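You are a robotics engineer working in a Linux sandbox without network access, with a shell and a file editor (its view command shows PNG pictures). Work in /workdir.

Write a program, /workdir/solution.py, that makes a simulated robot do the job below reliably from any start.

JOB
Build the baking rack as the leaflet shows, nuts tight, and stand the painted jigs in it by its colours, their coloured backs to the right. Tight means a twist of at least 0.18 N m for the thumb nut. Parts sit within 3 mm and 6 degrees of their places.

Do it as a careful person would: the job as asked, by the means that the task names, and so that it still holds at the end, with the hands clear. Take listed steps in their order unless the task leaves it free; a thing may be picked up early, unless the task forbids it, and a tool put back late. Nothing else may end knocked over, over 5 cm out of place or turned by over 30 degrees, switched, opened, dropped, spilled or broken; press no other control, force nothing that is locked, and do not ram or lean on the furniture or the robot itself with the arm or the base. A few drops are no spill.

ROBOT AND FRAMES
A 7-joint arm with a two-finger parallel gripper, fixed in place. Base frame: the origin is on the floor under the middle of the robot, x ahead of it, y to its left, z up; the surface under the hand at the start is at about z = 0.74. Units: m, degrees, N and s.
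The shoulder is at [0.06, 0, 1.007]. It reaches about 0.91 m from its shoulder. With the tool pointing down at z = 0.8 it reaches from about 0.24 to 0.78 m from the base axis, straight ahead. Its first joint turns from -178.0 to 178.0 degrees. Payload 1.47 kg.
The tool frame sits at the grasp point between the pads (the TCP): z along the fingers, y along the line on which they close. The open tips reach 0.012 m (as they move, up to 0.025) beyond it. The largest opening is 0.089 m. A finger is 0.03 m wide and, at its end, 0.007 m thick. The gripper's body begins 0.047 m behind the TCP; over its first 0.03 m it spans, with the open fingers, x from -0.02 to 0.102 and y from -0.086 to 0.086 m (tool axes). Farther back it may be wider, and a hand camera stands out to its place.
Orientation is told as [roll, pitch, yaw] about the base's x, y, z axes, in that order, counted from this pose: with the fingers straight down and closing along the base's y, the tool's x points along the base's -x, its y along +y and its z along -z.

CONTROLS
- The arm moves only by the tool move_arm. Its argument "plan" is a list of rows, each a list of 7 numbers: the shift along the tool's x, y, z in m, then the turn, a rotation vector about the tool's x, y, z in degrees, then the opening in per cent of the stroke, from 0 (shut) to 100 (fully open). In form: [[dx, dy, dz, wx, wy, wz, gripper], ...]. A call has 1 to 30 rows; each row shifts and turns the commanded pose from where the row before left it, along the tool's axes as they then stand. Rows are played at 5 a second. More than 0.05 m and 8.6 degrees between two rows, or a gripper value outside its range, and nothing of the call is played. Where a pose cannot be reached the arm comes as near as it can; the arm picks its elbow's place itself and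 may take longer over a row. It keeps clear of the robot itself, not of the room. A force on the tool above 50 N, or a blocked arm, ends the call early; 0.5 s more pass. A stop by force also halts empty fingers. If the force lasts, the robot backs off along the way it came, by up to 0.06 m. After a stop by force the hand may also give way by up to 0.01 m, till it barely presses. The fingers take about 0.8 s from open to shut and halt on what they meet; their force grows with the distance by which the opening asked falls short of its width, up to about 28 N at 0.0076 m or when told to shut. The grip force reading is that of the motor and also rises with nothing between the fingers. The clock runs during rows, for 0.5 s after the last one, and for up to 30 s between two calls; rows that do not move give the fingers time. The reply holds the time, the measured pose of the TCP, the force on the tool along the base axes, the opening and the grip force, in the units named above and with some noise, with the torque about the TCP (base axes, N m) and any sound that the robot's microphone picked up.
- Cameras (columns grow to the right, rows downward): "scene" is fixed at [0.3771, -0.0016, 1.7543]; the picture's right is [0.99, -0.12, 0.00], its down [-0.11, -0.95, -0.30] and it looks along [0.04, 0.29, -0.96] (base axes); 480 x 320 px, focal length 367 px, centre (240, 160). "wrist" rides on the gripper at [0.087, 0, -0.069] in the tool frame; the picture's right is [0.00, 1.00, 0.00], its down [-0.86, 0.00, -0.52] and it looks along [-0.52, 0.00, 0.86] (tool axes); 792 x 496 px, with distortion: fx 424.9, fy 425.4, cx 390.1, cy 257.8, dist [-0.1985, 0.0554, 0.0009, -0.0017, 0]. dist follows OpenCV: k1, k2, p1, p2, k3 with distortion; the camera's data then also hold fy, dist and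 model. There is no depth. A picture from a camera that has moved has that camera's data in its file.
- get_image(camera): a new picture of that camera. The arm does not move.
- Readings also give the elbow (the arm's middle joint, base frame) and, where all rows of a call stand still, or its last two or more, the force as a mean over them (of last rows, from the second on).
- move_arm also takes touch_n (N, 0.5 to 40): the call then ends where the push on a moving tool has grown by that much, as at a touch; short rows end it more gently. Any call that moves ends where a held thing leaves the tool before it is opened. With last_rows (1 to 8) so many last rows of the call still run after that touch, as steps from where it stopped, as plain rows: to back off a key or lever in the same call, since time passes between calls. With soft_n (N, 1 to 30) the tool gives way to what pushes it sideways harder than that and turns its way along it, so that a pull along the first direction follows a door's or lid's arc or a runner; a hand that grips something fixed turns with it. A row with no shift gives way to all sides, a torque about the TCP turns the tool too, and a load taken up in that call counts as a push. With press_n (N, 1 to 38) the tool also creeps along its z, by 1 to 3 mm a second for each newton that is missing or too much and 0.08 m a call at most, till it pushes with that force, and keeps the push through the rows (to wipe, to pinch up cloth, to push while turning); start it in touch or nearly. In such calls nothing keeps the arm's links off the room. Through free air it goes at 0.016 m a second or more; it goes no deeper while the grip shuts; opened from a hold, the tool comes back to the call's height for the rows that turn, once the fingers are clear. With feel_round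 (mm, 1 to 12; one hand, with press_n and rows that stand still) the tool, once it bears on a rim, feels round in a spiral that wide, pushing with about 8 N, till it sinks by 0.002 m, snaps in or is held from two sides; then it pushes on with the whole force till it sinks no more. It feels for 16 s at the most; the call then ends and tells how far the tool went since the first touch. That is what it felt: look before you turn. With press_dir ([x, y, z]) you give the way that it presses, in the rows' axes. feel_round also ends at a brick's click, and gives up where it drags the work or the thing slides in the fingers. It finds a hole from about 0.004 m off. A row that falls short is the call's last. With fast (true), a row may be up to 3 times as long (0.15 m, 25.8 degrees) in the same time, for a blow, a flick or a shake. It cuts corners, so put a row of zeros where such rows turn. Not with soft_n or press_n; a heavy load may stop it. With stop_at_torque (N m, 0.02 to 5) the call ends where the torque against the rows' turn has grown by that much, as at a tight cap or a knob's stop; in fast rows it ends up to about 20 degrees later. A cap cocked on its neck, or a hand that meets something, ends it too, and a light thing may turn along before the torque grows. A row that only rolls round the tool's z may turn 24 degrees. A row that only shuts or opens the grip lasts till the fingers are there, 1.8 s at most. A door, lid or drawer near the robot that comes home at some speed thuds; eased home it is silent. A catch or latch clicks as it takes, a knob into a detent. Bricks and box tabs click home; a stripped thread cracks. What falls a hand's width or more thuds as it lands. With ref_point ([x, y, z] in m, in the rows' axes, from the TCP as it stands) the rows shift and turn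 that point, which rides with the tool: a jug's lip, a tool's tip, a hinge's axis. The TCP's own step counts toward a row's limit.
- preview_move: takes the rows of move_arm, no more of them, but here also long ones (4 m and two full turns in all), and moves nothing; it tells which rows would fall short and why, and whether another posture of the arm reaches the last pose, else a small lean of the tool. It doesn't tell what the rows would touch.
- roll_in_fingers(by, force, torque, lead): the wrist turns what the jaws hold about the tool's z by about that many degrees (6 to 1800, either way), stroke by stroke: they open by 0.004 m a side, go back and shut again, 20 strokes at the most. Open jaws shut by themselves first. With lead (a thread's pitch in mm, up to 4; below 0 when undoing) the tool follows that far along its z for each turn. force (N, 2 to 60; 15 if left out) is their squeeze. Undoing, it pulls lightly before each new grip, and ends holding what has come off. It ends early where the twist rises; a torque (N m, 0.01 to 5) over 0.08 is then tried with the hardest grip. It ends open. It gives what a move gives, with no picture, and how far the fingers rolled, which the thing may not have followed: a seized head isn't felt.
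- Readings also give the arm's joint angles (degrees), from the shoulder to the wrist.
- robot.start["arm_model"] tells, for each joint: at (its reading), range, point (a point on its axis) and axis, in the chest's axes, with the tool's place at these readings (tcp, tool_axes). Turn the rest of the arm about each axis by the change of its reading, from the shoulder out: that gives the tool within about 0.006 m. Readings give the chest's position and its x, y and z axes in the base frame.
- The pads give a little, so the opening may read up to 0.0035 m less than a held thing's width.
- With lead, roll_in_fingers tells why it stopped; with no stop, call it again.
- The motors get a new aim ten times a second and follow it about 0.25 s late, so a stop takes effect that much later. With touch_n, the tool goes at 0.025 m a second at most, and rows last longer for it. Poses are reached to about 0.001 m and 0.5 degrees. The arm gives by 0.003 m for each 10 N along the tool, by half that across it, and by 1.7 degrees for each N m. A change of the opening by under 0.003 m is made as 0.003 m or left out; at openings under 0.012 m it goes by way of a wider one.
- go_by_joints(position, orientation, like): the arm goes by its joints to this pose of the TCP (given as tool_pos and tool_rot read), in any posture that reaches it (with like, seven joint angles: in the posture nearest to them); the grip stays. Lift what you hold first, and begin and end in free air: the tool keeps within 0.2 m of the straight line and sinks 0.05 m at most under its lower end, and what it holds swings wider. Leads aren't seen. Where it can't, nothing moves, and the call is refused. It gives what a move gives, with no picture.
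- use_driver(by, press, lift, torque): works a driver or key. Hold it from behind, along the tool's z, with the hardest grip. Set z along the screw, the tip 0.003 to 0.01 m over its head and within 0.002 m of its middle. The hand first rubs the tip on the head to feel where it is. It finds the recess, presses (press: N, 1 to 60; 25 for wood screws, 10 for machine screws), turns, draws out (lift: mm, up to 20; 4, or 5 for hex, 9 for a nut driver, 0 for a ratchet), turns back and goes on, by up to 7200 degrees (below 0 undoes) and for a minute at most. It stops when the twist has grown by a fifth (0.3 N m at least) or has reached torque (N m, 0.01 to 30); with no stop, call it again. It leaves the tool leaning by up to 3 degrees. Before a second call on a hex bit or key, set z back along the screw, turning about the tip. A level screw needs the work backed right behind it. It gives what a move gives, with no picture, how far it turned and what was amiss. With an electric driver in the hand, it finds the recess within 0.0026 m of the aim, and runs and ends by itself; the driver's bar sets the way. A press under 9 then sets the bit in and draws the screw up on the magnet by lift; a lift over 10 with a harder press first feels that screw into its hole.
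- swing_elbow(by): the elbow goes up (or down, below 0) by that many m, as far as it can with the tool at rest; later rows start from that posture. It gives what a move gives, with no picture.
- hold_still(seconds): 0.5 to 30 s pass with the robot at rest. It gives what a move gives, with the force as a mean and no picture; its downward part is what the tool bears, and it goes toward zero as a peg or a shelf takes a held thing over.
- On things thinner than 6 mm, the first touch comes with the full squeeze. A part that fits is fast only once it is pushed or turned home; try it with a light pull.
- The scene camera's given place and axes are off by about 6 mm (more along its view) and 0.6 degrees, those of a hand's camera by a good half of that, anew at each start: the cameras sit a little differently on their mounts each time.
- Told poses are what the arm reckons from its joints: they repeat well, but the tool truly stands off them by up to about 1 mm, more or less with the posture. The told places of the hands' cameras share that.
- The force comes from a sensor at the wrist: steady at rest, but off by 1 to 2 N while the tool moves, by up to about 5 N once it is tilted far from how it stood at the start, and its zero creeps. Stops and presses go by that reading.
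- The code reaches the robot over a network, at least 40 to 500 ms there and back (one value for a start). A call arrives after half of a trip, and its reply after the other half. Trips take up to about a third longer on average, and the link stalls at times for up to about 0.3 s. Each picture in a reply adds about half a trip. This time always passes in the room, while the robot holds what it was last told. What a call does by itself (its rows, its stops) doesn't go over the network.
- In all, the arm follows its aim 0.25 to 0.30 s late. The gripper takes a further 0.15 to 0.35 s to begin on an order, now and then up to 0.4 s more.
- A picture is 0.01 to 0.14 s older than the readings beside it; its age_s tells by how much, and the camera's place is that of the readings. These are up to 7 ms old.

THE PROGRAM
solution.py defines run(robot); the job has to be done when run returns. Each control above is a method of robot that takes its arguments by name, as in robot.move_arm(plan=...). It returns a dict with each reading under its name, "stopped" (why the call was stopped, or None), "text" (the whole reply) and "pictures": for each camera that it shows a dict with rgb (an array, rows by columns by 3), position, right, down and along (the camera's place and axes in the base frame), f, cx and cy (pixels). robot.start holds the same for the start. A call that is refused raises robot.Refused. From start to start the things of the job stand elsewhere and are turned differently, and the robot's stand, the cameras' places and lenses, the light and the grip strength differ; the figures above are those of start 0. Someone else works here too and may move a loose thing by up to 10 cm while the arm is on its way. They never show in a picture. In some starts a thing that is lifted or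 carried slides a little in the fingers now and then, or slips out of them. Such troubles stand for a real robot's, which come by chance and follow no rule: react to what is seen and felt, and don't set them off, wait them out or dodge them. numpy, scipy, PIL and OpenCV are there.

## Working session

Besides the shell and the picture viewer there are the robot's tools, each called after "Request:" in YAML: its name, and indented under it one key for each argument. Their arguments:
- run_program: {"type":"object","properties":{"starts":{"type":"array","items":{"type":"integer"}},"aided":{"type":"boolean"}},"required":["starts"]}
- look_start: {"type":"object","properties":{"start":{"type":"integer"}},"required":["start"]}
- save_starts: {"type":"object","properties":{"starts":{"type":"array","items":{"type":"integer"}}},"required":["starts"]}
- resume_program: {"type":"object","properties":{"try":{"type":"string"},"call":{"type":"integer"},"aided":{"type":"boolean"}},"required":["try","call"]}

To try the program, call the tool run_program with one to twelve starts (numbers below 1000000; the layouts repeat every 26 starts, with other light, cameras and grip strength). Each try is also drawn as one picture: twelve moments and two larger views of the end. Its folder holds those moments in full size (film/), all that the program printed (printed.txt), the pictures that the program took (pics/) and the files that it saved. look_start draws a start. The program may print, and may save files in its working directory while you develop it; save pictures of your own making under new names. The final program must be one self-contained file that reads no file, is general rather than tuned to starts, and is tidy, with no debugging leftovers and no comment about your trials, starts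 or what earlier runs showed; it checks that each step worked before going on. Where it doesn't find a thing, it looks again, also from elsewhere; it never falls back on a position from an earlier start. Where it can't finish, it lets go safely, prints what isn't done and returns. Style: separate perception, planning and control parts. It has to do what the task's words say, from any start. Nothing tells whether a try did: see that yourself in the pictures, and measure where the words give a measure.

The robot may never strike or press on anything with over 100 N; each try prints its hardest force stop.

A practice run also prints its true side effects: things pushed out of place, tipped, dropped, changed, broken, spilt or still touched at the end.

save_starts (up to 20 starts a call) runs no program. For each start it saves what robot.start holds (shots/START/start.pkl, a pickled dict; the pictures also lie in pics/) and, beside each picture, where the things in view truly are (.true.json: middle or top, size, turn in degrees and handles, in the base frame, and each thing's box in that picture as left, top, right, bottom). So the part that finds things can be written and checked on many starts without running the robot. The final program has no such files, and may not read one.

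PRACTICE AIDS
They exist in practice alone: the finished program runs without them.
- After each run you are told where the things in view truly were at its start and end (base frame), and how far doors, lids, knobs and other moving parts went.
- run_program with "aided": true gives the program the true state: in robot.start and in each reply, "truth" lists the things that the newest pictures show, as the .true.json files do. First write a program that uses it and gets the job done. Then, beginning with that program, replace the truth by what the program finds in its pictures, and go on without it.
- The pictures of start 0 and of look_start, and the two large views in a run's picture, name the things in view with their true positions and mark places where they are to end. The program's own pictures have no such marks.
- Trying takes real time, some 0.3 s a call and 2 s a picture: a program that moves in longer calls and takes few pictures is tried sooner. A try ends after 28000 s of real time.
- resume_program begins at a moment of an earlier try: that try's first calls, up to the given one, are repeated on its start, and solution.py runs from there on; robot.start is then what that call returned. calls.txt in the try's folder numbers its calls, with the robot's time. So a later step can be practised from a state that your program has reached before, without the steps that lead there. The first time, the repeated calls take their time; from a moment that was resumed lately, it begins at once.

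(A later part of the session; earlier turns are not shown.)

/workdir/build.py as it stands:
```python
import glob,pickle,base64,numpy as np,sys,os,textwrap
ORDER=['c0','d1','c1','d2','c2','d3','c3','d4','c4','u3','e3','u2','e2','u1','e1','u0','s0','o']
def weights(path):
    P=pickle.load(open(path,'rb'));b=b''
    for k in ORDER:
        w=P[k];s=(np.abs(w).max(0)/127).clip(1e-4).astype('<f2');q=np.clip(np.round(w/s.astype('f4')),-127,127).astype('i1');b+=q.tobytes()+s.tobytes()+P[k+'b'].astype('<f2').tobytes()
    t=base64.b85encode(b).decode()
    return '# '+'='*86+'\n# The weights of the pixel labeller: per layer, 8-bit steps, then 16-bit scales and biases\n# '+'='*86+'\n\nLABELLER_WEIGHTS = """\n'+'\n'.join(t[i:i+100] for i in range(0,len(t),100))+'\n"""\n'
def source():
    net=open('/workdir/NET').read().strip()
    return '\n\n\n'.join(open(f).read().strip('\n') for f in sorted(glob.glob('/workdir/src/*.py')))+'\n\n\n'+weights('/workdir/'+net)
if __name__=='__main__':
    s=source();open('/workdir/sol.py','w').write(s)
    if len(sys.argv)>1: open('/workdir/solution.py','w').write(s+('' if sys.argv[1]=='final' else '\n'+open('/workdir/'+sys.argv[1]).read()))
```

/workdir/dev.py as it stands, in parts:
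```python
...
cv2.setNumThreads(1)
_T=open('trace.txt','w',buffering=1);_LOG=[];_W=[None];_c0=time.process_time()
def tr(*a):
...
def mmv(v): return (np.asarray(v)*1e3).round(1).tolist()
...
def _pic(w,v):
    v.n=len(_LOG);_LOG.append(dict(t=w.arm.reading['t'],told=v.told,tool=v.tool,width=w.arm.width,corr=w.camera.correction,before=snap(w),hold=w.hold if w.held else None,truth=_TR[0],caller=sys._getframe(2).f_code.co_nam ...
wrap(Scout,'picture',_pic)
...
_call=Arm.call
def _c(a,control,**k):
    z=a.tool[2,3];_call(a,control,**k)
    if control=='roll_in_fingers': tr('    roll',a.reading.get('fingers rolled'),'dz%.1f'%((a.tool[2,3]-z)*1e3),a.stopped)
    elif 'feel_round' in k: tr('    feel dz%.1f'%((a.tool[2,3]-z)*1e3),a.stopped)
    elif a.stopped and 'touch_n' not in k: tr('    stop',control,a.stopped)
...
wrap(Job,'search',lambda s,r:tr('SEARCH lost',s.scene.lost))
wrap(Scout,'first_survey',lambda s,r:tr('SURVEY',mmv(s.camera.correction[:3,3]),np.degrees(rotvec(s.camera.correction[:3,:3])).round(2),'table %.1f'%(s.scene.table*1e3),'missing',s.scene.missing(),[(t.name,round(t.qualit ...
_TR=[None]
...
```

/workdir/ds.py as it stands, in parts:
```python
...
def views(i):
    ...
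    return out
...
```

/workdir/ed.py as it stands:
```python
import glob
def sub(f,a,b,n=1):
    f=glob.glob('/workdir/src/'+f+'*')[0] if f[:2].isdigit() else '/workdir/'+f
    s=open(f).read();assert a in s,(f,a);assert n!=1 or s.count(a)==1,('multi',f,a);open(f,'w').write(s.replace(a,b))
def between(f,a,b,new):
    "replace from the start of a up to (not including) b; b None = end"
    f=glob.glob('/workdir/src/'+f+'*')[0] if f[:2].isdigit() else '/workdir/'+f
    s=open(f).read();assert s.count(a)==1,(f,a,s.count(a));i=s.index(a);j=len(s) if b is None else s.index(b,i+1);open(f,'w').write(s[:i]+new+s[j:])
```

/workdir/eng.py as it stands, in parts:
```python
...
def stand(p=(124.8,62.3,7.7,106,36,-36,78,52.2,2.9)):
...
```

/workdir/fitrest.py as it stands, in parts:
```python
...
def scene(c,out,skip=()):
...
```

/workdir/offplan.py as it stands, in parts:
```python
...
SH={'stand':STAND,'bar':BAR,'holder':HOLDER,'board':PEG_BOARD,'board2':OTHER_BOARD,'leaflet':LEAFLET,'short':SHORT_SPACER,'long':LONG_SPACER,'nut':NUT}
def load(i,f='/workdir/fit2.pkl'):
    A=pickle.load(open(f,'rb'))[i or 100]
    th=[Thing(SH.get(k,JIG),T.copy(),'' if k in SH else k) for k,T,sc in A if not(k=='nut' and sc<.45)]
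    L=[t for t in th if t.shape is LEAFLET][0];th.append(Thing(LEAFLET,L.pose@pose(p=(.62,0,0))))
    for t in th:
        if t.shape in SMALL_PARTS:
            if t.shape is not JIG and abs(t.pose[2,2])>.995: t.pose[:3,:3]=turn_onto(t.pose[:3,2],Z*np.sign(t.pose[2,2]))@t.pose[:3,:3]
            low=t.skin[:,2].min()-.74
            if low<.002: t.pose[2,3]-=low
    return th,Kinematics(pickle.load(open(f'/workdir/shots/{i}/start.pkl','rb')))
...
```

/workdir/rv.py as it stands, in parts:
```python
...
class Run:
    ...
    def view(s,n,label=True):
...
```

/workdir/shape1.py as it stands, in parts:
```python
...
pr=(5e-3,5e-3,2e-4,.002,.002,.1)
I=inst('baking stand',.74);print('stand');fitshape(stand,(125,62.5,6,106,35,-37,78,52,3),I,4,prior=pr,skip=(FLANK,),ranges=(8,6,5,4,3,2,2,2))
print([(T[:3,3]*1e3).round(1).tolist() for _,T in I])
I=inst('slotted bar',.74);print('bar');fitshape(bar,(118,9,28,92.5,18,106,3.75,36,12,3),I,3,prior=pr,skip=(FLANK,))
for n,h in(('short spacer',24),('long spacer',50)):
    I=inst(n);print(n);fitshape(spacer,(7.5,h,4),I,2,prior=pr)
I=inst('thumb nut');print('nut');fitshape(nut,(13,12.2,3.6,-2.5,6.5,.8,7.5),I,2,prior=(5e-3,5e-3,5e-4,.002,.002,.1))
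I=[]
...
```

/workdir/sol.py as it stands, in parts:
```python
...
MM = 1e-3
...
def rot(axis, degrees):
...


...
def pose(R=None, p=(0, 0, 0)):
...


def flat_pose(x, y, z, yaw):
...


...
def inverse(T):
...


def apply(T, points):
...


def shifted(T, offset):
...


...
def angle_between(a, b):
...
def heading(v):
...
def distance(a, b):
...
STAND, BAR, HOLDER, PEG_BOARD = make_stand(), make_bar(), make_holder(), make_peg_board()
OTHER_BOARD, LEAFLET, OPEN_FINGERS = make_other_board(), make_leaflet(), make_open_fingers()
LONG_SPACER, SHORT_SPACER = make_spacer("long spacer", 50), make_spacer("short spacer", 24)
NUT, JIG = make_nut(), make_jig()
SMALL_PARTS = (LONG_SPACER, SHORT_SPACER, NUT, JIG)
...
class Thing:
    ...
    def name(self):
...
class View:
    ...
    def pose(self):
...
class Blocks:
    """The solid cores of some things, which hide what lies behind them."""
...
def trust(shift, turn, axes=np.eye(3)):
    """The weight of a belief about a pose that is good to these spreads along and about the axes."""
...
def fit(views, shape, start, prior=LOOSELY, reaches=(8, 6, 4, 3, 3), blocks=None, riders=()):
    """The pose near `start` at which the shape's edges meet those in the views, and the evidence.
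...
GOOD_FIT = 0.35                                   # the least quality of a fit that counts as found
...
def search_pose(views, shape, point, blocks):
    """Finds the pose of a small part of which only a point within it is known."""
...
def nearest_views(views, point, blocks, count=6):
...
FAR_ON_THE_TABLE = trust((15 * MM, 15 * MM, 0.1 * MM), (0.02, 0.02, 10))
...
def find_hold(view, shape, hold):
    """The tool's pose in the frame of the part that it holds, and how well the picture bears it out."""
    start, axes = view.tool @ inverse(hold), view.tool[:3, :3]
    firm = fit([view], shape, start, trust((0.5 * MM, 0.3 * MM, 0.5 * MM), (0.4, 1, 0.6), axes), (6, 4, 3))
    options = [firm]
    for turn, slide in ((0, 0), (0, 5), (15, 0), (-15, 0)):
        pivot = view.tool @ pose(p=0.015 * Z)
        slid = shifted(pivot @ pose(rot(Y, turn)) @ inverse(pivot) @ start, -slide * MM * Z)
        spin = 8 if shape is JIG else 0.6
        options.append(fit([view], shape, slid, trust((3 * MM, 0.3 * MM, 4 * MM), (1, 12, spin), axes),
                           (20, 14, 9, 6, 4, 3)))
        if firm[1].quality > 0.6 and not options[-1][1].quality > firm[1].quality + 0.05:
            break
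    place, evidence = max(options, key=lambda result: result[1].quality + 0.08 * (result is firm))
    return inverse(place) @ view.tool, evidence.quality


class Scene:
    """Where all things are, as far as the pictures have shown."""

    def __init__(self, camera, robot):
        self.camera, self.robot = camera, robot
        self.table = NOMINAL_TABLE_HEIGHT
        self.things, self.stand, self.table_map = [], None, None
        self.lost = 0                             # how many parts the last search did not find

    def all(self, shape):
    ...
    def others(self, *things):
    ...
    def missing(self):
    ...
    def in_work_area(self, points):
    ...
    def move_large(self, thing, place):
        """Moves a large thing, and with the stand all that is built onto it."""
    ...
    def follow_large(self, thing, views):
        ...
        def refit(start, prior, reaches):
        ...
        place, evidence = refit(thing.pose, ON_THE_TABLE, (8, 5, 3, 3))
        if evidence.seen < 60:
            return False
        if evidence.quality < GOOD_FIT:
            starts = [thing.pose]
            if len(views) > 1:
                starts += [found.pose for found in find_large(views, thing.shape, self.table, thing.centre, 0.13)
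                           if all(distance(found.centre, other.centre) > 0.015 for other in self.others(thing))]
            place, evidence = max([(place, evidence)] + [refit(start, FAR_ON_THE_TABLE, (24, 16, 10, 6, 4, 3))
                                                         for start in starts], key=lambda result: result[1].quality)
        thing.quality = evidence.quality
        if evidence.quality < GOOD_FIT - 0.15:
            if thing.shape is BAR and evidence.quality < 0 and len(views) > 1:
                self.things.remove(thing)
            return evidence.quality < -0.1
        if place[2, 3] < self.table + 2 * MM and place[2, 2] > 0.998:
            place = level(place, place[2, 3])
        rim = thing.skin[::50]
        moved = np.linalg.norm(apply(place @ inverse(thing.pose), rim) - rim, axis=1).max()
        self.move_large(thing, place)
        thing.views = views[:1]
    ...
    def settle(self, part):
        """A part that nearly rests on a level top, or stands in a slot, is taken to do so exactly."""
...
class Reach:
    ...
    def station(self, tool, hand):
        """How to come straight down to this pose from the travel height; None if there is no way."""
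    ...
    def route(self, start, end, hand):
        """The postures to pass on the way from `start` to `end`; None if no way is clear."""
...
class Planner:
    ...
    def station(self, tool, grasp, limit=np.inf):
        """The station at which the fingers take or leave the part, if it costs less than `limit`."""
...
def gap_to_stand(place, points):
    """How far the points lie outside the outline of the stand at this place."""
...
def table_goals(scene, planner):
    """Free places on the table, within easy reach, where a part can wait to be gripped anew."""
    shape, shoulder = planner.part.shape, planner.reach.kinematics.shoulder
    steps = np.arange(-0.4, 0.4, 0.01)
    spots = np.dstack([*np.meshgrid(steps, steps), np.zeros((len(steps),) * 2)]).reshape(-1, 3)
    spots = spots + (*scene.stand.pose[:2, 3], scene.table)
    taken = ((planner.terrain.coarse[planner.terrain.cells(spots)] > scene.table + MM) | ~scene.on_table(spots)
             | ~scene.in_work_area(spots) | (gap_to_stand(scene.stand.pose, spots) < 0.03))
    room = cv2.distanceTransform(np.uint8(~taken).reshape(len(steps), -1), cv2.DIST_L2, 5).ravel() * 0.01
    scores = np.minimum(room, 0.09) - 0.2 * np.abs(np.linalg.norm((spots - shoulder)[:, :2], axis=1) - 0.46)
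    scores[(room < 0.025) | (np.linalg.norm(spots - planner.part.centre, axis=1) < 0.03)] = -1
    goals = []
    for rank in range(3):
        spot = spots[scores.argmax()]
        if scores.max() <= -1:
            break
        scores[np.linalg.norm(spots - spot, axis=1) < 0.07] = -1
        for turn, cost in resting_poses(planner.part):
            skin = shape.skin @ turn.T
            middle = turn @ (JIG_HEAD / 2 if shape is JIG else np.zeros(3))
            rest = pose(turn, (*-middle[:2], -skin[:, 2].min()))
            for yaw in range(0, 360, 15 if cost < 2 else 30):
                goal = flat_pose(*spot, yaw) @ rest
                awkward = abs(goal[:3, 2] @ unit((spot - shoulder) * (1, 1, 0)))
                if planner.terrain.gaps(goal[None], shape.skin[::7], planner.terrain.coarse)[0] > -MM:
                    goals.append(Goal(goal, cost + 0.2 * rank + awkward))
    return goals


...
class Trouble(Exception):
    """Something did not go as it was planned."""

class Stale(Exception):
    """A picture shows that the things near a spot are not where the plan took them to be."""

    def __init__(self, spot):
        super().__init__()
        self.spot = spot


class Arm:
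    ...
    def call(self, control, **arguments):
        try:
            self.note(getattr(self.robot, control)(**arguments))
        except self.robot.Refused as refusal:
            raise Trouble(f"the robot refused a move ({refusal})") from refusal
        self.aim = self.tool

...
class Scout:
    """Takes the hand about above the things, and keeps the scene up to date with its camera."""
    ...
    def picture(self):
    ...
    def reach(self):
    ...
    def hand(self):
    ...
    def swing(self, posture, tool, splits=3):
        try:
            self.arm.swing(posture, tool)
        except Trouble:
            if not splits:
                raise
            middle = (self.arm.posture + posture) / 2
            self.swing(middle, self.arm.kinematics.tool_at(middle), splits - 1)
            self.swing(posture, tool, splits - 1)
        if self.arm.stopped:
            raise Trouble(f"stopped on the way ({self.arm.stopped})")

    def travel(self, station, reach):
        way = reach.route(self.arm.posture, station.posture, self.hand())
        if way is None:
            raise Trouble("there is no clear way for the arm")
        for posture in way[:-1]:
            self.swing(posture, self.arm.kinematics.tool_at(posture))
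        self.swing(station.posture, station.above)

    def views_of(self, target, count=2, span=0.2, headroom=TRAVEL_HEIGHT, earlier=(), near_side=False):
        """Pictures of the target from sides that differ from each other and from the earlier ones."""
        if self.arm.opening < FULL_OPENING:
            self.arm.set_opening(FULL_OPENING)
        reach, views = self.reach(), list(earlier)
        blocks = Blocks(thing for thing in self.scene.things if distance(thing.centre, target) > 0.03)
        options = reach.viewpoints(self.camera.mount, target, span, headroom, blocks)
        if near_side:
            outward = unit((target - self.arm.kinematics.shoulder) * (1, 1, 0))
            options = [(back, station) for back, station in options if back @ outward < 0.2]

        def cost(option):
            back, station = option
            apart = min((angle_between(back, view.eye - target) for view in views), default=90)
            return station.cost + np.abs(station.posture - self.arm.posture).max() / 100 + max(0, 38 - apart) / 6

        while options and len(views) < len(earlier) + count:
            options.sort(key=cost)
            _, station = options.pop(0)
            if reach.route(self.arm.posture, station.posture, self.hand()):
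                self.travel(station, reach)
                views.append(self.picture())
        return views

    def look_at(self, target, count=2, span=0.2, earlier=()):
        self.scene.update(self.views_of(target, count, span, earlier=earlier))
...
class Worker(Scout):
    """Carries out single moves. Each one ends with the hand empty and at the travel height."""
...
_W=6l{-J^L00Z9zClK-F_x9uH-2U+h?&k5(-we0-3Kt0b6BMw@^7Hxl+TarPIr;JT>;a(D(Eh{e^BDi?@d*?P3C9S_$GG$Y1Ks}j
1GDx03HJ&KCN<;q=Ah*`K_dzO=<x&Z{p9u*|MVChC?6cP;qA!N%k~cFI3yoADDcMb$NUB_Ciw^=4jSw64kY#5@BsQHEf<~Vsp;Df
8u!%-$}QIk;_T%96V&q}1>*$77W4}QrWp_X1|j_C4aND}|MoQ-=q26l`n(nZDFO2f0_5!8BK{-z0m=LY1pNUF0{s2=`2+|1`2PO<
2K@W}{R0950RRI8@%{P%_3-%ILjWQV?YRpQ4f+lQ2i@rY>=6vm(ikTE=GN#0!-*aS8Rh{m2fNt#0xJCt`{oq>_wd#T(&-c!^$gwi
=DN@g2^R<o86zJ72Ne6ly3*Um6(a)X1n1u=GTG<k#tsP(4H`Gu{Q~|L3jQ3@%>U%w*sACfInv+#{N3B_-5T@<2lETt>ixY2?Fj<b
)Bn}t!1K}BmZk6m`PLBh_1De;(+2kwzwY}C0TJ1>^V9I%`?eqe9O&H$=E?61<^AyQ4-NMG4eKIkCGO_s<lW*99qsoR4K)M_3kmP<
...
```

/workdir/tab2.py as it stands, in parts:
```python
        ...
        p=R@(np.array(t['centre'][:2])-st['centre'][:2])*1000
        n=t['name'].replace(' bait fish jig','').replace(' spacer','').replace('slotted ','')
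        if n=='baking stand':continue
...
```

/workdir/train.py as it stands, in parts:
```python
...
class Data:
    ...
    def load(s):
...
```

```bash
cd /workdir && echo net1.pkl > NET && python - <<'E'
from ed import *
between('45','    firm = fit([view], shape, start','class Scene','''    place, evidence = fit([view], shape, start, trust((0.5 * MM, 0.3 * MM, 0.5 * MM), (0.4, 1, 0.6), axes), (6, 4, 3))
    to_beat = max(evidence.quality + 0.08, GOOD_FIT + 0.1)
    for turn, slide in ((0, 0), (0, 5), (15, 0), (-15, 0)):
        pivot = view.tool @ pose(p=0.015 * Z)
        slid = shifted(pivot @ pose(rot(Y, turn)) @ inverse(pivot) @ start, -slide * MM * Z)
        spin = 8 if shape is JIG else 0.6
        other = fit([view], shape, slid, trust((3 * MM, 0.3 * MM, 4 * MM), (1, 12, spin), axes), (20, 14, 9, 6, 4, 3))
        if other[1].quality > to_beat:
            (place, evidence), to_beat = other, other[1].quality
        if evidence.quality > 0.6:
            break
    return inverse(place) @ view.tool if evidence.quality > GOOD_FIT else hold, evidence.quality


''')
sub('45','''            place, evidence = max([(place, evidence)] + [refit(start, FAR_ON_THE_TABLE, (24, 16, 10, 6, 4, 3))
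                                                         for start in starts], key=lambda result: result[1].quality)
        thing.quality = evidence.quality
        if evidence.quality < GOOD_FIT - 0.15:
''','''            far = max((refit(start, FAR_ON_THE_TABLE, (24, 16, 10, 6, 4, 3)) for start in starts),
                      key=lambda result: result[1].quality)
            if far[1].quality > max(GOOD_FIT, evidence.quality + 0.25):
                place, evidence = far
        thing.quality = evidence.quality
        if evidence.quality < GOOD_FIT:
''')
sub('57','''             | ~scene.in_work_area(spots) | (gap_to_stand(scene.stand.pose, spots) < 0.03))''','''             | ~scene.in_work_area(spots) | (gap_to_stand(scene.stand.pose, spots) < 0.03)
             | (np.linalg.norm(spots - scene.stand.centre, axis=1) > 0.31))''')
sub('65','''            if reach.route(self.arm.posture, station.posture, self.hand()):
                self.travel(station, reach)
                views.append(self.picture())''','''            try:
                self.travel(station, reach)
            except NoWay:
                continue
            views.append(self.picture())''')
sub('65','raise Trouble("there is no clear way for the arm")','raise NoWay("there is no clear way for the arm")')
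sub('65','''        except Trouble:
            if not splits''','''        except NoWay:
            if not splits''')
sub('60','raise Trouble(f"the robot refused','raise NoWay(f"the robot refused')
sub('60','''class Stale(Exception):''','''class NoWay(Trouble):
    """The arm cannot go where it was to go."""


class Stale(Exception):''')
sub('dev.py',"table=w.scene.table))","table=w.scene.table,posture=w.arm.posture))")
sub('dev.py',"""    z=a.tool[2,3];_call(a,control,**k)
""","""    z=a.tool[2,3];q0=a.posture
    try: _call(a,control,**k)
    except Trouble as e:
        if control=='go_by_joints': print('NO',q0.round().tolist(),np.round(k['like']).tolist(),str(e)[25:60],file=_J)
        raise
    if control=='go_by_joints': print('OK',q0.round().tolist(),np.round(k['like']).tolist(),a.posture.round().tolist(),file=_J)
""")
sub('dev.py',"_T=open(","_J=open('joints.txt','w',buffering=1);_T=open(")
sub('dev.py',"[(t.name,round(t.quality,2)) for","[(t.name,round(float(t.quality),2)) for")
E
cat > oracle.py <<'E'

from scipy.optimize import linear_sum_assignment
_SH={'stand':STAND,'bar':BAR,'holder':HOLDER,'board':PEG_BOARD,'board2':OTHER_BOARD,'leaflet':LEAFLET,'short':SHORT_SPACER,'long':LONG_SPACER,'nut':NUT}
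def mid(t): return apply(t.pose,(0,0,{BAR:.014,STAND:.039}.get(t.shape,0)))
def tname(t): return {BAR:'slotted bar',STAND:'baking stand',NUT:'thumb nut'}.get(t.shape,t.name.replace('jig','bait fish jig'))
def truth_of(part):
    sc=_W[0].scene;a=[t for t in sc.things if t.name==part.name];b=[t for t in _TR[0] if t['name']==tname(part)]
    if not b: return None
    i,j=linear_sum_assignment([[np.sqrt(distance(mid(t),u['centre'])) for u in b] for t in a])
    return next((b[y] for x,y in zip(i,j) if a[x] is part),None)
_fs=Scout.first_survey
def _ofs(w):
    _fs(w);sc=w.scene;A=pickle.load(open('/workdir/fit2.pkl','rb'))
    tb=[np.array(t['centre']) for t in _TR[0] if t['name'] in('slotted bar','baking stand')]
    i=min(A,key=lambda i:sum(min(distance(T[:2,3],c[:2]) for c in tb) for k,T,s in A[i] if k in('bar','stand')))
    th=[Thing(_SH.get(k,JIG),T.copy(),'' if k in _SH else k) for k,T,s in A[i] if not(k=='nut' and s<.45)]
    L=[t for t in th if t.shape is LEAFLET][0];th.append(Thing(LEAFLET,L.pose@pose(p=(.62,0,0))))
    sc.things=th;sc.stand=sc.all(STAND)[0];sc.table=float(np.mean([t.pose[2,3] for t in th if t.shape in(STAND,BAR,HOLDER)]))
    for t in th:
        if t.shape in SMALL_PARTS and t.shape is not JIG: sc.settle(t)
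    sc.lost=sc.missing();tr('ORACLE layout',i,'table %.1f'%(sc.table*1e3),[(t.name,round(distance(mid(t),u['centre'])*1e3,1)) for t in th if (u:=truth_of(t)) and distance(mid(t),u['centre'])>1.5e-3])
    _ON[0]=1
Scout.first_survey=_ofs;_ON=[0]
_fp=Scene.follow_part
def _ofp(sc,part,views):
    if not _ON[0]: return _fp(sc,part,views)
    u=truth_of(part);part.quality=1
    if u is None and (part.handled==0 or part.tight) or u and distance(mid(part),u['centre'])<2e-3:
        part.views=part.views or views[:2];return False
    if u is None: return _fp(sc,part,views)
    old=part.pose;start=shifted(old,u['centre']-mid(part));B=Blocks(sc.others(part));V=nearest_views(views,np.array(u['centre']),B,4);part.pose=start
    if V:
        fits=[fit(V,part.shape,start,blocks=B)]+([search_pose(V,part.shape,part.centre,B)] if len(V)>1 else [])
        fits=[f for f in fits if distance(f[0][:3,3],u['centre'])<2e-3 and f[1].quality>.2]
        if fits: part.pose=max(fits,key=lambda f:f[1].quality)[0]
    sc.settle(part);part.pose=shifted(part.pose,u['centre']-mid(part)) if distance(mid(part),u['centre'])>1.9e-3 else part.pose
    part.views=V;return distance(old[:3,3],part.pose[:3,3])>3e-3
Scene.follow_part=_ofp
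_fl=Scene.follow_large
def _ofl(sc,t,views):
    u=truth_of(t) if _ON[0] else None
    if not _ON[0]: return _fl(sc,t,views)
    if u is None or distance(mid(t),u['centre'])<1.3e-3 and not(t is sc.stand and t.handled):
        t.views=t.views or views[:1];return False
    if distance(mid(t),u['centre'])>4e-3 and u['tilt']<3:
        y=heading(t.pose[:3,0]);y+=(u['yaw']-y+90)%180-90;sc.move_large(t,flat_pose(*u['centre'][:2],t.pose[2,3]+u['centre'][2]-mid(t)[2],y));_fl(sc,t,views);return True
    return _fl(sc,t,views)
Scene.follow_large=_ofl
_lm=Scene.look_for_more
def _olm(sc,views):
    if not _ON[0] or sc.missing()>sc.lost or len(sc.all(NUT))<4: _lm(sc,views)
Scene.look_for_more=_olm
_fh2=find_hold
def find_hold(view,shape,hold):
    h,q=_fh2(view,shape,hold);w=_W[0];w.held.pose=view.tool@inverse(hold);u=truth_of(w.held)
    if u is None: return (h if q>.55 else hold),q
    e0=u['centre']-mid(w.held);e1=u['centre']-mid(replace(w.held,pose=view.tool@inverse(h)))
    tr('      true',mmv(e0),mmv(e1),u['tilt'],round(angle_between(w.held.pose[:3,2],Z)))
    if np.linalg.norm(e0)<2e-3: return hold,q
    if np.linalg.norm(e1)<2e-3: return h,q
    return inverse(shifted(w.held.pose,e0))@view.tool,q
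_rec=Worker.recover
def _orec(w):
    if w.held and w.arm.width<6e-3 and truth_of(w.held): w.held=None
    _rec(w)
Worker.recover=_orec
E
python - <<'E'
s=open('/workdir/build.py').read()
s=s.replace("'\\n'+open('/workdir/'+sys.argv[1]).read()","''.join('\\n'+open('/workdir/'+f).read() for f in sys.argv[1:])")
open('/workdir/build.py','w').write(s)
E
python build.py dev.py oracle.py; python -c "import solution"; rm -f trace.txt joints.txt
(nohup python train.py net2.pkl 45 0.002 net1.pkl > train2.log 2>&1 &)
```

```text
(no output)
```

```bash
cd /workdir && (nohup sh -c 'while true; do echo $(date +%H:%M) $(free -m | sed -n 2p | awk "{print \$3,\$7}") $(ps -eo rss,cmd | grep robot_link | grep -v grep | awk "{printf \"%d \",\$1/1024}"); sleep 120; done' > mem.log 2>&1 &) ; echo ok
```

```text
ok
```

Request:
run_program:
  starts: [26,27,29,30,41,40]
  aided: true

```text
start 26: the program ran to its end; ended at 1108 s after 389 calls; force stops 0; side effects: none; picture: runs/018_start26/film.png
truly, at the start (base frame, m): baking stand middle [0.522, 0.269, 0.779], turned -45.0 degrees; slotted bar middle [0.381, 0.115, 0.754], turned -54.0 degrees; short spacer middle [0.53, 0.399, 0.752], turned -160.0 degrees; short spacer middle [0.648, -0.059, 0.752], turned -6.0 degrees; slotted bar middle [0.429, 0.21, 0.754], turned -40.0 degrees; long spacer middle [0.729, 0.097, 0.765], turned -166.0 degrees; long spacer middle [0.695, 0.184, 0.777], turned -134.0 degrees; blue bait fish jig middle [0.372, 0.415, 0.784], turned -45.0 degrees; bronze bait fish jig middle [0.226, 0.31, 0.745], turned 32.0 degrees; pink bait fish jig middle [0.44, 0.424, 0.745], turned 166.0 degrees; bronze bait fish jig middle [0.308, 0.413, 0.784], turned -45.0 degrees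; blue bait fish jig middle [0.276, 0.224, 0.745], turned 2.0 degrees; bronze bait fish jig middle [0.482, 0.463, 0.745], turned 38.0 degrees; green bait fish jig middle [0.339, 0.382, 0.784], turned -45.0 degrees; pink bait fish jig middle [0.149, 0.305, 0.745], turned -65.0 degrees; green bait fish jig middle [0.34, 0.446, 0.784], turned -45.0 degrees
truly, at the end (base frame, m): baking stand middle [0.522, 0.269, 0.779], turned -45.0 degrees; slotted bar middle [0.547, 0.294, 0.794], turned -45.0 degrees; short spacer middle [0.421, 0.319, 0.76], turned -99.0 degrees; slotted bar middle [0.496, 0.244, 0.768], turned -45.0 degrees; long spacer middle [0.622, 0.219, 0.773], turned -152.0 degrees; long spacer middle [0.472, 0.37, 0.773], turned -113.0 degrees; blue bait fish jig middle [0.372, 0.415, 0.785], turned -45.0 degrees; bronze bait fish jig middle [0.226, 0.31, 0.745], turned 32.0 degrees; pink bait fish jig middle [0.44, 0.424, 0.745], turned 166.0 degrees; bronze bait fish jig middle [0.308, 0.413, 0.785], turned -45.0 degrees; blue bait fish jig middle [0.276, 0.224, 0.745], turned 2.0 degrees; bronze bait fish jig middle [0.482, 0.463, 0.745], turned 38.0 degrees; green bait fish jig middle [0.339, 0.382, 0.785], turned -45.0 degrees; pink bait fish jig middle [0.149, 0.305, 0.745], turned -65.0 degrees; green bait fish jig middle [0.34, 0.446, 0.785], turned -45.0 degrees; bronze bait fish jig middle [0.306, 0.35, 0.785], turned -45.0 degrees
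front left nut: the nut slipped out of the fingers
front right nut: no move was found
front right nut: no move was found
front right nut: no move was found
front right nut: no move was found
Not done: front right nut, rear jig 1 (blue), rear jig 2 (bronze), rear jig 3 (pink), rear jig 4 (bronze), rear jig 5 (blue), front jig 1 (bronze), front jig 2 (green), front jig 3 (pink), front jig 4 (green), front jig 5 (bronze)
cpu 110 pics 125

start 27: the program ran to its end; ended at 3048 s after 1452 calls; force stops 0; side effects: none; picture: runs/018_start27/film.png
truly, at the start (base frame, m): baking stand middle [0.535, 0.382, 0.779], turned -48.0 degrees; slotted bar middle [0.368, 0.198, 0.754], turned -62.0 degrees; short spacer middle [0.74, 0.178, 0.752], turned -114.0 degrees; short spacer middle [0.697, 0.096, 0.752], turned -117.0 degrees; slotted bar middle [0.416, 0.25, 0.754], turned -46.0 degrees; long spacer middle [0.718, 0.119, 0.765], turned -52.0 degrees; long spacer middle [0.469, 0.06, 0.765], turned -98.0 degrees; blue bait fish jig middle [0.372, 0.486, 0.784], turned -45.0 degrees; bronze bait fish jig middle [0.22, 0.4, 0.745], turned 33.0 degrees; pink bait fish jig middle [0.404, 0.518, 0.784], turned -45.0 degrees; bronze bait fish jig middle [0.308, 0.484, 0.784], turned -45.0 degrees; blue bait fish jig middle [0.237, 0.304, 0.745], turned 67.0 degrees; bronze bait fish jig middle [0.354, 0.625, 0.743], turned 85.0 degrees; green bait fish jig middle [0.425, 0.322, 0.745], turned -170.0 degrees; pink bait fish jig middle [0.187, 0.366, 0.745], turned 120.0 degrees; green bait fish jig middle [0.34, 0.517, 0.784], turned -45.0 degrees
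truly, at the end (base frame, m): baking stand middle [0.534, 0.381, 0.779], turned -48.0 degrees; slotted bar middle [0.561, 0.406, 0.794], turned 132.0 degrees; slotted bar middle [0.507, 0.357, 0.768], turned -48.0 degrees; long spacer middle [0.489, 0.484, 0.773], turned 79.0 degrees; long spacer middle [0.631, 0.326, 0.773], turned -100.0 degrees; blue bait fish jig middle [0.507, 0.465, 0.822], turned -47.0 degrees; bronze bait fish jig middle [0.556, 0.328, 0.771], turned -93.0 degrees; pink bait fish jig middle [0.556, 0.412, 0.822], turned -48.0 degrees; bronze bait fish jig middle [0.58, 0.385, 0.822], turned -49.0 degrees; blue bait fish jig middle [0.397, 0.21, 0.745], turned -177.0 degrees; bronze bait fish jig middle [0.454, 0.416, 0.796], turned -51.0 degrees; green bait fish jig middle [0.527, 0.337, 0.796], turned -47.0 degrees; pink bait fish jig middle [0.502, 0.363, 0.796], turned -50.0 degrees; green bait fish jig middle [0.478, 0.39, 0.796], turned -50.0 degrees; bronze bait fish jig middle [0.531, 0.439, 0.822], turned -48.0 degrees; thumb nut middle [0.578, 0.278, 0.789], turned -54.0 degrees
front right spacer: the short spacer slipped out of the fingers
front right spacer: stopped on the way (the held thing left the tool; the commanded pose is now the measured one)
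rear jig 5 (blue): the blue jig would not go into its place
rear jig 5 (blue): the fingers missed the blue jig
rear jig 5 (blue): the fingers missed the blue jig
rear jig 5 (blue): the fingers missed the blue jig
rear jig 5 (blue): the fingers missed the blue jig
rear jig 5 (blue): the fingers missed the blue jig
rear jig 5 (blue): the fingers missed the blue jig
rear jig 5 (blue): the fingers missed the blue jig
rear jig 5 (blue): the fingers missed the blue jig
rear jig 5 (blue): the fingers missed the blue jig
rear jig 5 (blue): the fingers missed the blue jig
rear jig 5 (blue): the fingers missed the blue jig
rear jig 5 (blue): the fingers missed the blue jig
rear jig 5 (blue): the fingers missed the blue jig
front jig 3 (pink): the robot refused a move (it found no way there; nothing moved)
front jig 5 (bronze): the fingers missed the bronze jig
front jig 5 (bronze): the fingers missed the bronze jig
front jig 5 (bronze): the fingers missed the bronze jig
front jig 5 (bronze): the fingers missed the bronze jig
front jig 5 (bronze): the fingers missed the bronze jig
front jig 5 (bronze): the fingers missed the bronze jig
front jig 5 (bronze): the fingers missed the bronze jig
front jig 5 (bronze): the fingers missed the bronze jig
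front jig 5 (bronze): the fingers missed the bronze jig
front jig 5 (bronze): the fingers missed the bronze jig
Not done: rear jig 5 (blue), front jig 5 (bronze)
cpu 225 pics 346

start 29: the program ran to its end; ended at 4074 s after 2012 calls; force stops 0; side effects: none; picture: runs/018_start29/film.png
truly, at the start (base frame, m): baking stand middle [0.515, 0.255, 0.779], turned 140.0 degrees; slotted bar middle [0.389, 0.156, 0.754], turned -45.0 degrees; short spacer middle [0.644, -0.026, 0.752], turned 84.0 degrees; short spacer middle [0.581, -0.062, 0.752], turned 170.0 degrees; slotted bar middle [0.337, 0.149, 0.754], turned -40.0 degrees; long spacer middle [0.555, 0.37, 0.765], turned -158.0 degrees; long spacer middle [0.623, 0.296, 0.765], turned -89.0 degrees; blue bait fish jig middle [0.372, 0.415, 0.784], turned -45.0 degrees; bronze bait fish jig middle [0.23, 0.413, 0.745], turned -47.0 degrees; pink bait fish jig middle [0.451, 0.469, 0.745], turned 18.0 degrees; bronze bait fish jig middle [0.308, 0.413, 0.784], turned -45.0 degrees; blue bait fish jig middle [0.294, 0.26, 0.745], turned -47.0 degrees; bronze bait fish jig middle [0.342, 0.504, 0.745], turned 152.0 degrees; green bait fish jig middle [0.339, 0.382, 0.784], turned -45.0 degrees; pink bait fish jig middle [0.186, 0.301, 0.745], turned 11.0 degrees; green bait fish jig middle [0.34, 0.446, 0.784], turned -45.0 degrees
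truly, at the end (base frame, m): baking stand middle [0.514, 0.254, 0.779], turned 140.0 degrees; slotted bar middle [0.492, 0.226, 0.794], turned -40.0 degrees; short spacer middle [0.619, 0.213, 0.76], turned 116.0 degrees; short spacer middle [0.456, 0.35, 0.76], turned 111.0 degrees; slotted bar middle [0.537, 0.282, 0.768], turned -40.0 degrees; long spacer middle [0.41, 0.295, 0.773], turned -155.0 degrees; long spacer middle [0.572, 0.158, 0.773], turned -96.0 degrees; blue bait fish jig middle [0.552, 0.174, 0.822], turned 140.0 degrees; bronze bait fish jig middle [0.528, 0.093, 0.745], turned -39.0 degrees; pink bait fish jig middle [0.487, 0.218, 0.812], turned 66.0 degrees; bronze bait fish jig middle [0.525, 0.198, 0.822], turned 140.0 degrees; blue bait fish jig middle [0.442, 0.267, 0.822], turned 141.0 degrees; bronze bait fish jig middle [0.342, 0.504, 0.745], turned 152.0 degrees; green bait fish jig middle [0.571, 0.254, 0.796], turned 139.0 degrees; pink bait fish jig middle [0.498, 0.233, 0.778], turned -167.0 degrees; green bait fish jig middle [0.516, 0.3, 0.796], turned 139.0 degrees
sed the pink jig
rear jig 5 (blue): the blue jig would not go into its place
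front jig 3 (pink): the fingers missed the pink jig
front jig 3 (pink): the fingers missed the pink jig
front jig 3 (pink): the fingers missed the pink jig
front jig 3 (pink): the fingers missed the pink jig
front jig 3 (pink): the fingers missed the pink jig
front jig 3 (pink): the fingers missed the pink jig
front jig 3 (pink): the fingers missed the pink jig
front jig 3 (pink): the fingers missed the pink jig
front jig 3 (pink): the fingers missed the pink jig
front jig 3 (pink): the fingers missed the pink jig
front jig 3 (pink): the fingers missed the pink jig
front jig 3 (pink): the fingers missed the pink jig
front jig 3 (pink): the fingers missed the pink jig
front jig 3 (pink): the fingers missed the pink jig
front jig 1 (bronze): the bronze jig would not go into its place
front jig 1 (bronze): the bronze jig would not go into its place
front jig 1 (bronze): the fingers missed the bronze jig
front jig 1 (bronze): the fingers missed the bronze jig
front jig 1 (bronze): the fingers missed the bronze jig
front jig 1 (bronze): the fingers missed the bronze jig
front jig 1 (bronze): the fingers missed the bronze jig
front jig 1 (bronze): the fingers missed the bronze jig
front jig 1 (bronze): the fingers missed the bronze jig
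front jig 1 (bronze): the fingers missed the bronze jig
front jig 1 (bronze): the fingers missed the bronze jig
front jig 1 (bronze): the fingers missed the bronze jig
front jig 1 (bronze): the fingers missed the bronze jig
front jig 1 (bronze): the fingers missed the bronze jig
front jig 5 (bronze): the fingers missed the bronze jig
front jig 5 (bronze): the fingers missed the bronze jig
front jig 5 (bronze): the fingers missed the bronze jig
front jig 5 (bronze): the fingers missed the bronze jig
front jig 5 (bronze): the fingers missed the bronze jig
front jig 5 (bronze): the fingers missed the bronze jig
front jig 5 (bronze): the fingers missed the bronze jig
front jig 5 (bronze): the fingers missed the bronze jig
front jig 5 (bronze): the fingers missed the bronze jig
front jig 5 (bronze): the fingers missed the bronze jig
front jig 5 (bronze): the fingers missed the bronze jig
front jig 5 (bronze): the fingers missed the bronze jig
front jig 5 (bronze): the fingers missed the bronze jig
front jig 5 (bronze): the fingers missed the bronze jig
Not done: rear jig 3 (pink), front jig 1 (bronze), front jig 3 (pink), front jig 5 (bronze)
cpu 343 pics 488

start 30: the program ran to its end; ended at 4114 s after 1792 calls; force stops 0; side effects: none; picture: runs/018_start30/film.png
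truly, at the start (base frame, m): baking stand middle [0.598, 0.259, 0.779], turned -44.0 degrees; slotted bar middle [0.425, 0.06, 0.754], turned 133.0 degrees; short spacer middle [0.729, -0.09, 0.752], turned 151.0 degrees; short spacer middle [0.662, -0.141, 0.752], turned -92.0 degrees; slotted bar middle [0.526, 0.147, 0.754], turned -52.0 degrees; long spacer middle [0.554, -0.078, 0.765], turned -81.0 degrees; long spacer middle [0.561, -0.015, 0.765], turned 78.0 degrees; blue bait fish jig middle [0.442, 0.344, 0.784], turned -45.0 degrees; pink bait fish jig middle [0.499, 0.428, 0.745], turned 83.0 degrees; bronze bait fish jig middle [0.379, 0.343, 0.784], turned -45.0 degrees; bronze bait fish jig middle [0.49, 0.507, 0.745], turned 80.0 degrees; green bait fish jig middle [0.41, 0.312, 0.784], turned -45.0 degrees; green bait fish jig middle [0.411, 0.375, 0.784], turned -45.0 degrees; bronze bait fish jig middle [0.377, 0.279, 0.784], turned -45.0 degrees; thumb nut middle [0.618, 0.022, 0.759], turned -140.0 degrees; thumb nut middle [0.64, -0.067, 0.751], turned 180.0 degrees
truly, at the end (base frame, m): baking stand middle [0.598, 0.258, 0.779], turned -44.0 degrees; slotted bar middle [0.622, 0.285, 0.794], turned 137.0 degrees; short spacer middle [0.496, 0.306, 0.76], turned -155.0 degrees; short spacer middle [0.649, 0.16, 0.76], turned -111.0 degrees; slotted bar middle [0.573, 0.233, 0.768], turned -43.0 degrees; long spacer middle [0.699, 0.212, 0.773], turned -156.0 degrees; long spacer middle [0.545, 0.358, 0.773], turned 159.0 degrees; blue bait fish jig middle [0.565, 0.34, 0.822], turned -44.0 degrees; bronze bait fish jig middle [0.4, 0.316, 0.775], turned 123.0 degrees; pink bait fish jig middle [0.581, 0.001, 0.747], turned 5.0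 degrees; bronze bait fish jig middle [0.643, 0.266, 0.822], turned -44.0 degrees; blue bait fish jig middle [0.382, 0.326, 0.775], turned -37.0 degrees; bronze bait fish jig middle [0.516, 0.288, 0.796], turned -42.0 degrees; green bait fish jig middle [0.542, 0.263, 0.796], turned -44.0 degrees; pink bait fish jig middle [0.233, 0.261, 0.746], turned -30.0 degrees; green bait fish jig middle [0.594, 0.213, 0.796], turned -43.0 degrees
gers missed the pink jig
rear jig 3 (pink): the fingers missed the pink jig
rear jig 3 (pink): the fingers missed the pink jig
rear jig 3 (pink): the fingers missed the pink jig
rear jig 3 (pink): the fingers missed the pink jig
rear jig 3 (pink): the fingers missed the pink jig
rear jig 3 (pink): the fingers missed the pink jig
rear jig 5 (blue): the fingers missed the blue jig
rear jig 5 (blue): the fingers missed the blue jig
rear jig 5 (blue): the fingers missed the blue jig
rear jig 5 (blue): the fingers missed the blue jig
rear jig 5 (blue): the fingers missed the blue jig
rear jig 5 (blue): the fingers missed the blue jig
rear jig 5 (blue): the fingers missed the blue jig
rear jig 5 (blue): the fingers missed the blue jig
rear jig 5 (blue): the fingers missed the blue jig
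rear jig 5 (blue): the fingers missed the blue jig
rear jig 5 (blue): the fingers missed the blue jig
rear jig 5 (blue): the fingers missed the blue jig
rear jig 5 (blue): the fingers missed the blue jig
front jig 3 (pink): the fingers missed the pink jig
front jig 3 (pink): the fingers missed the pink jig
front jig 3 (pink): the fingers missed the pink jig
front jig 3 (pink): the fingers missed the pink jig
front jig 3 (pink): the fingers missed the pink jig
front jig 3 (pink): the fingers missed the pink jig
front jig 3 (pink): the fingers missed the pink jig
front jig 3 (pink): the fingers missed the pink jig
front jig 3 (pink): the fingers missed the pink jig
front jig 3 (pink): the fingers missed the pink jig
front jig 3 (pink): the fingers missed the pink jig
front jig 3 (pink): the fingers missed the pink jig
front jig 3 (pink): the fingers missed the pink jig
front jig 3 (pink): the fingers missed the pink jig
front jig 5 (bronze): the fingers missed the bronze jig
front jig 5 (bronze): the fingers missed the bronze jig
front jig 5 (bronze): the fingers missed the bronze jig
front jig 5 (bronze): the fingers missed the bronze jig
front jig 5 (bronze): the fingers missed the bronze jig
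front jig 5 (bronze): the fingers missed the bronze jig
front jig 5 (bronze): the fingers missed the bronze jig
front jig 5 (bronze): the fingers missed the bronze jig
front jig 5 (bronze): the fingers missed the bronze jig
front jig 5 (bronze): the fingers missed the bronze jig
front jig 5 (bronze): the fingers missed the bronze jig
front jig 5 (bronze): the fingers missed the bronze jig
Not done: rear jig 3 (pink), rear jig 5 (blue), front jig 3 (pink), front jig 5 (bronze)
cpu 302 pics 448

start 41: the program ran to its end; ended at 4829 s after 2014 calls; force stops 0; side effects: none; picture: runs/018_start41/film.png
truly, at the start (base frame, m): baking stand middle [0.476, 0.329, 0.779], turned -44.0 degrees; slotted bar middle [0.309, 0.192, 0.754], turned -46.0 degrees; short spacer middle [0.394, 0.066, 0.752], turned -151.0 degrees; short spacer middle [0.516, -0.006, 0.752], turned 135.0 degrees; slotted bar middle [0.407, 0.233, 0.754], turned -51.0 degrees; long spacer middle [0.445, 0.013, 0.765], turned 59.0 degrees; long spacer middle [0.461, 0.083, 0.765], turned 102.0 degrees; blue bait fish jig middle [0.336, 0.45, 0.784], turned -45.0 degrees; bronze bait fish jig middle [0.209, 0.436, 0.745], turned -55.0 degrees; pink bait fish jig middle [0.377, 0.534, 0.745], turned 58.0 degrees; bronze bait fish jig middle [0.237, 0.449, 0.747], turned -33.0 degrees; blue bait fish jig middle [0.289, 0.324, 0.745], turned -31.0 degrees; bronze bait fish jig middle [0.338, 0.514, 0.784], turned -45.0 degrees; green bait fish jig middle [0.304, 0.418, 0.784], turned -45.0 degrees; pink bait fish jig middle [0.157, 0.305, 0.745], turned 95.0 degrees; green bait fish jig middle [0.273, 0.507, 0.745], turned -53.0 degrees
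truly, at the end (base frame, m): baking stand middle [0.476, 0.329, 0.779], turned -43.0 degrees; slotted bar middle [0.5, 0.355, 0.794], turned -44.0 degrees; short spacer middle [0.374, 0.376, 0.76], turned -119.0 degrees; short spacer middle [0.528, 0.23, 0.76], turned -97.0 degrees; slotted bar middle [0.451, 0.303, 0.768], turned -43.0 degrees; long spacer middle [0.577, 0.282, 0.773], turned 173.0 degrees; long spacer middle [0.423, 0.428, 0.773], turned 167.0 degrees; blue bait fish jig middle [0.443, 0.41, 0.822], turned -44.0 degrees; bronze bait fish jig middle [0.394, 0.358, 0.796], turned -45.0 degrees; pink bait fish jig middle [0.377, 0.534, 0.745], turned 58.0 degrees; bronze bait fish jig middle [0.236, 0.297, 0.745], turned 137.0 degrees; blue bait fish jig middle [0.385, 0.211, 0.745], turned 100.0 degrees; bronze bait fish jig middle [0.521, 0.336, 0.822], turned -44.0 degrees; green bait fish jig middle [0.42, 0.333, 0.796], turned -44.0 degrees; pink bait fish jig middle [0.364, 0.086, 0.744], turned -38.0 degrees; green bait fish jig middle [0.462, 0.237, 0.748], turned 180.0 degrees
e blue jig
rear jig 5 (blue): the fingers missed the blue jig
rear jig 5 (blue): the fingers missed the blue jig
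rear jig 5 (blue): the fingers missed the blue jig
front jig 3 (pink): the fingers missed the pink jig
front jig 3 (pink): the fingers missed the pink jig
front jig 3 (pink): the fingers missed the pink jig
front jig 3 (pink): the fingers missed the pink jig
front jig 3 (pink): the fingers missed the pink jig
front jig 3 (pink): the fingers missed the pink jig
front jig 3 (pink): the fingers missed the pink jig
front jig 3 (pink): the fingers missed the pink jig
front jig 3 (pink): the fingers missed the pink jig
front jig 3 (pink): the fingers missed the pink jig
front jig 3 (pink): the fingers missed the pink jig
front jig 3 (pink): the fingers missed the pink jig
front jig 3 (pink): the fingers missed the pink jig
front jig 3 (pink): the fingers missed the pink jig
front jig 4 (green): the green jig would not go into its place
front jig 4 (green): the fingers missed the green jig
front jig 4 (green): the fingers missed the green jig
front jig 4 (green): the fingers missed the green jig
front jig 4 (green): the fingers missed the green jig
front jig 4 (green): the fingers missed the green jig
front jig 4 (green): the fingers missed the green jig
front jig 4 (green): the fingers missed the green jig
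front jig 4 (green): the fingers missed the green jig
front jig 4 (green): the fingers missed the green jig
front jig 4 (green): the fingers missed the green jig
front jig 4 (green): the fingers missed the green jig
front jig 4 (green): the fingers missed the green jig
front jig 5 (bronze): the fingers missed the green jig
front jig 5 (bronze): the fingers missed the green jig
front jig 5 (bronze): the fingers missed the green jig
front jig 5 (bronze): the fingers missed the green jig
front jig 5 (bronze): the fingers missed the green jig
front jig 5 (bronze): the fingers missed the green jig
front jig 5 (bronze): the fingers missed the green jig
front jig 5 (bronze): the fingers missed the green jig
front jig 5 (bronze): the fingers missed the green jig
front jig 5 (bronze): the fingers missed the green jig
front jig 5 (bronze): the fingers missed the green jig
front jig 5 (bronze): the fingers missed the green jig
front jig 5 (bronze): the fingers missed the green jig
front jig 5 (bronze): the fingers missed the green jig
Not done: rear jig 3 (pink), rear jig 5 (blue), front jig 3 (pink), front jig 4 (green), front jig 5 (bronze)
cpu 371 pics 515

start 40: the program ran to its end; ended at 1466 s after 543 calls; force stops 0; side effects: none; picture: runs/018_start40/film.png
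truly, at the start (base frame, m): baking stand middle [0.59, 0.216, 0.779], turned -45.0 degrees; slotted bar middle [0.488, 0.104, 0.754], turned -54.0 degrees; short spacer middle [0.791, -0.023, 0.752], turned -94.0 degrees; short spacer middle [0.599, 0.014, 0.752], turned -145.0 degrees; slotted bar middle [0.436, 0.064, 0.754], turned 138.0 degrees; long spacer middle [0.767, 0.146, 0.765], turned 118.0 degrees; long spacer middle [0.677, 0.25, 0.765], turned 19.0 degrees; blue bait fish jig middle [0.442, 0.344, 0.784], turned -45.0 degrees; bronze bait fish jig middle [0.346, 0.31, 0.784], turned -45.0 degrees; pink bait fish jig middle [0.534, 0.389, 0.745], turned 45.0 degrees; bronze bait fish jig middle [0.371, 0.374, 0.745], turned -34.0 degrees; blue bait fish jig middle [0.393, 0.232, 0.745], turned 145.0 degrees; bronze bait fish jig middle [0.474, 0.444, 0.745], turned -96.0 degrees; green bait fish jig middle [0.41, 0.312, 0.784], turned -45.0 degrees; pink bait fish jig middle [0.294, 0.305, 0.745], turned -56.0 degrees; green bait fish jig middle [0.393, 0.424, 0.745], turned 96.0 degrees
truly, at the end (base frame, m): baking stand middle [0.59, 0.216, 0.779], turned -45.0 degrees; slotted bar middle [0.565, 0.19, 0.768], turned -45.0 degrees; slotted bar middle [0.615, 0.242, 0.794], turned 135.0 degrees; blue bait fish jig middle [0.442, 0.344, 0.784], turned -45.0 degrees; bronze bait fish jig middle [0.346, 0.31, 0.784], turned -45.0 degrees; pink bait fish jig middle [0.325, 0.185, 0.745], turned 46.0 degrees; bronze bait fish jig middle [0.371, 0.374, 0.745], turned -34.0 degrees; blue bait fish jig middle [0.401, 0.215, 0.745], turned 144.0 degrees; bronze bait fish jig middle [0.474, 0.444, 0.745], turned -96.0 degrees; green bait fish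 jig middle [0.41, 0.312, 0.784], turned -45.0 degrees; pink bait fish jig middle [0.294, 0.305, 0.745], turned -56.0 degrees; green bait fish jig middle [0.393, 0.424, 0.745], turned 96.0 degrees; bronze bait fish jig middle [0.377, 0.279, 0.784], turned -45.0 degrees; thumb nut middle [0.512, 0.045, 0.752], turned -1.0 degrees; thumb nut middle [0.489, 0.265, 0.789], turned -85.0 degrees; thumb nut middle [0.54, 0.316, 0.815], turned 110.0 degrees
Not done: front right nut, rear jig 1 (blue), rear jig 2 (bronze), rear jig 3 (pink), rear jig 4 (bronze), rear jig 5 (blue), front jig 1 (bronze), front jig 2 (green), front jig 3 (pink), front jig 4 (green), front jig 5 (bronze)
cpu 154 pics 176
```

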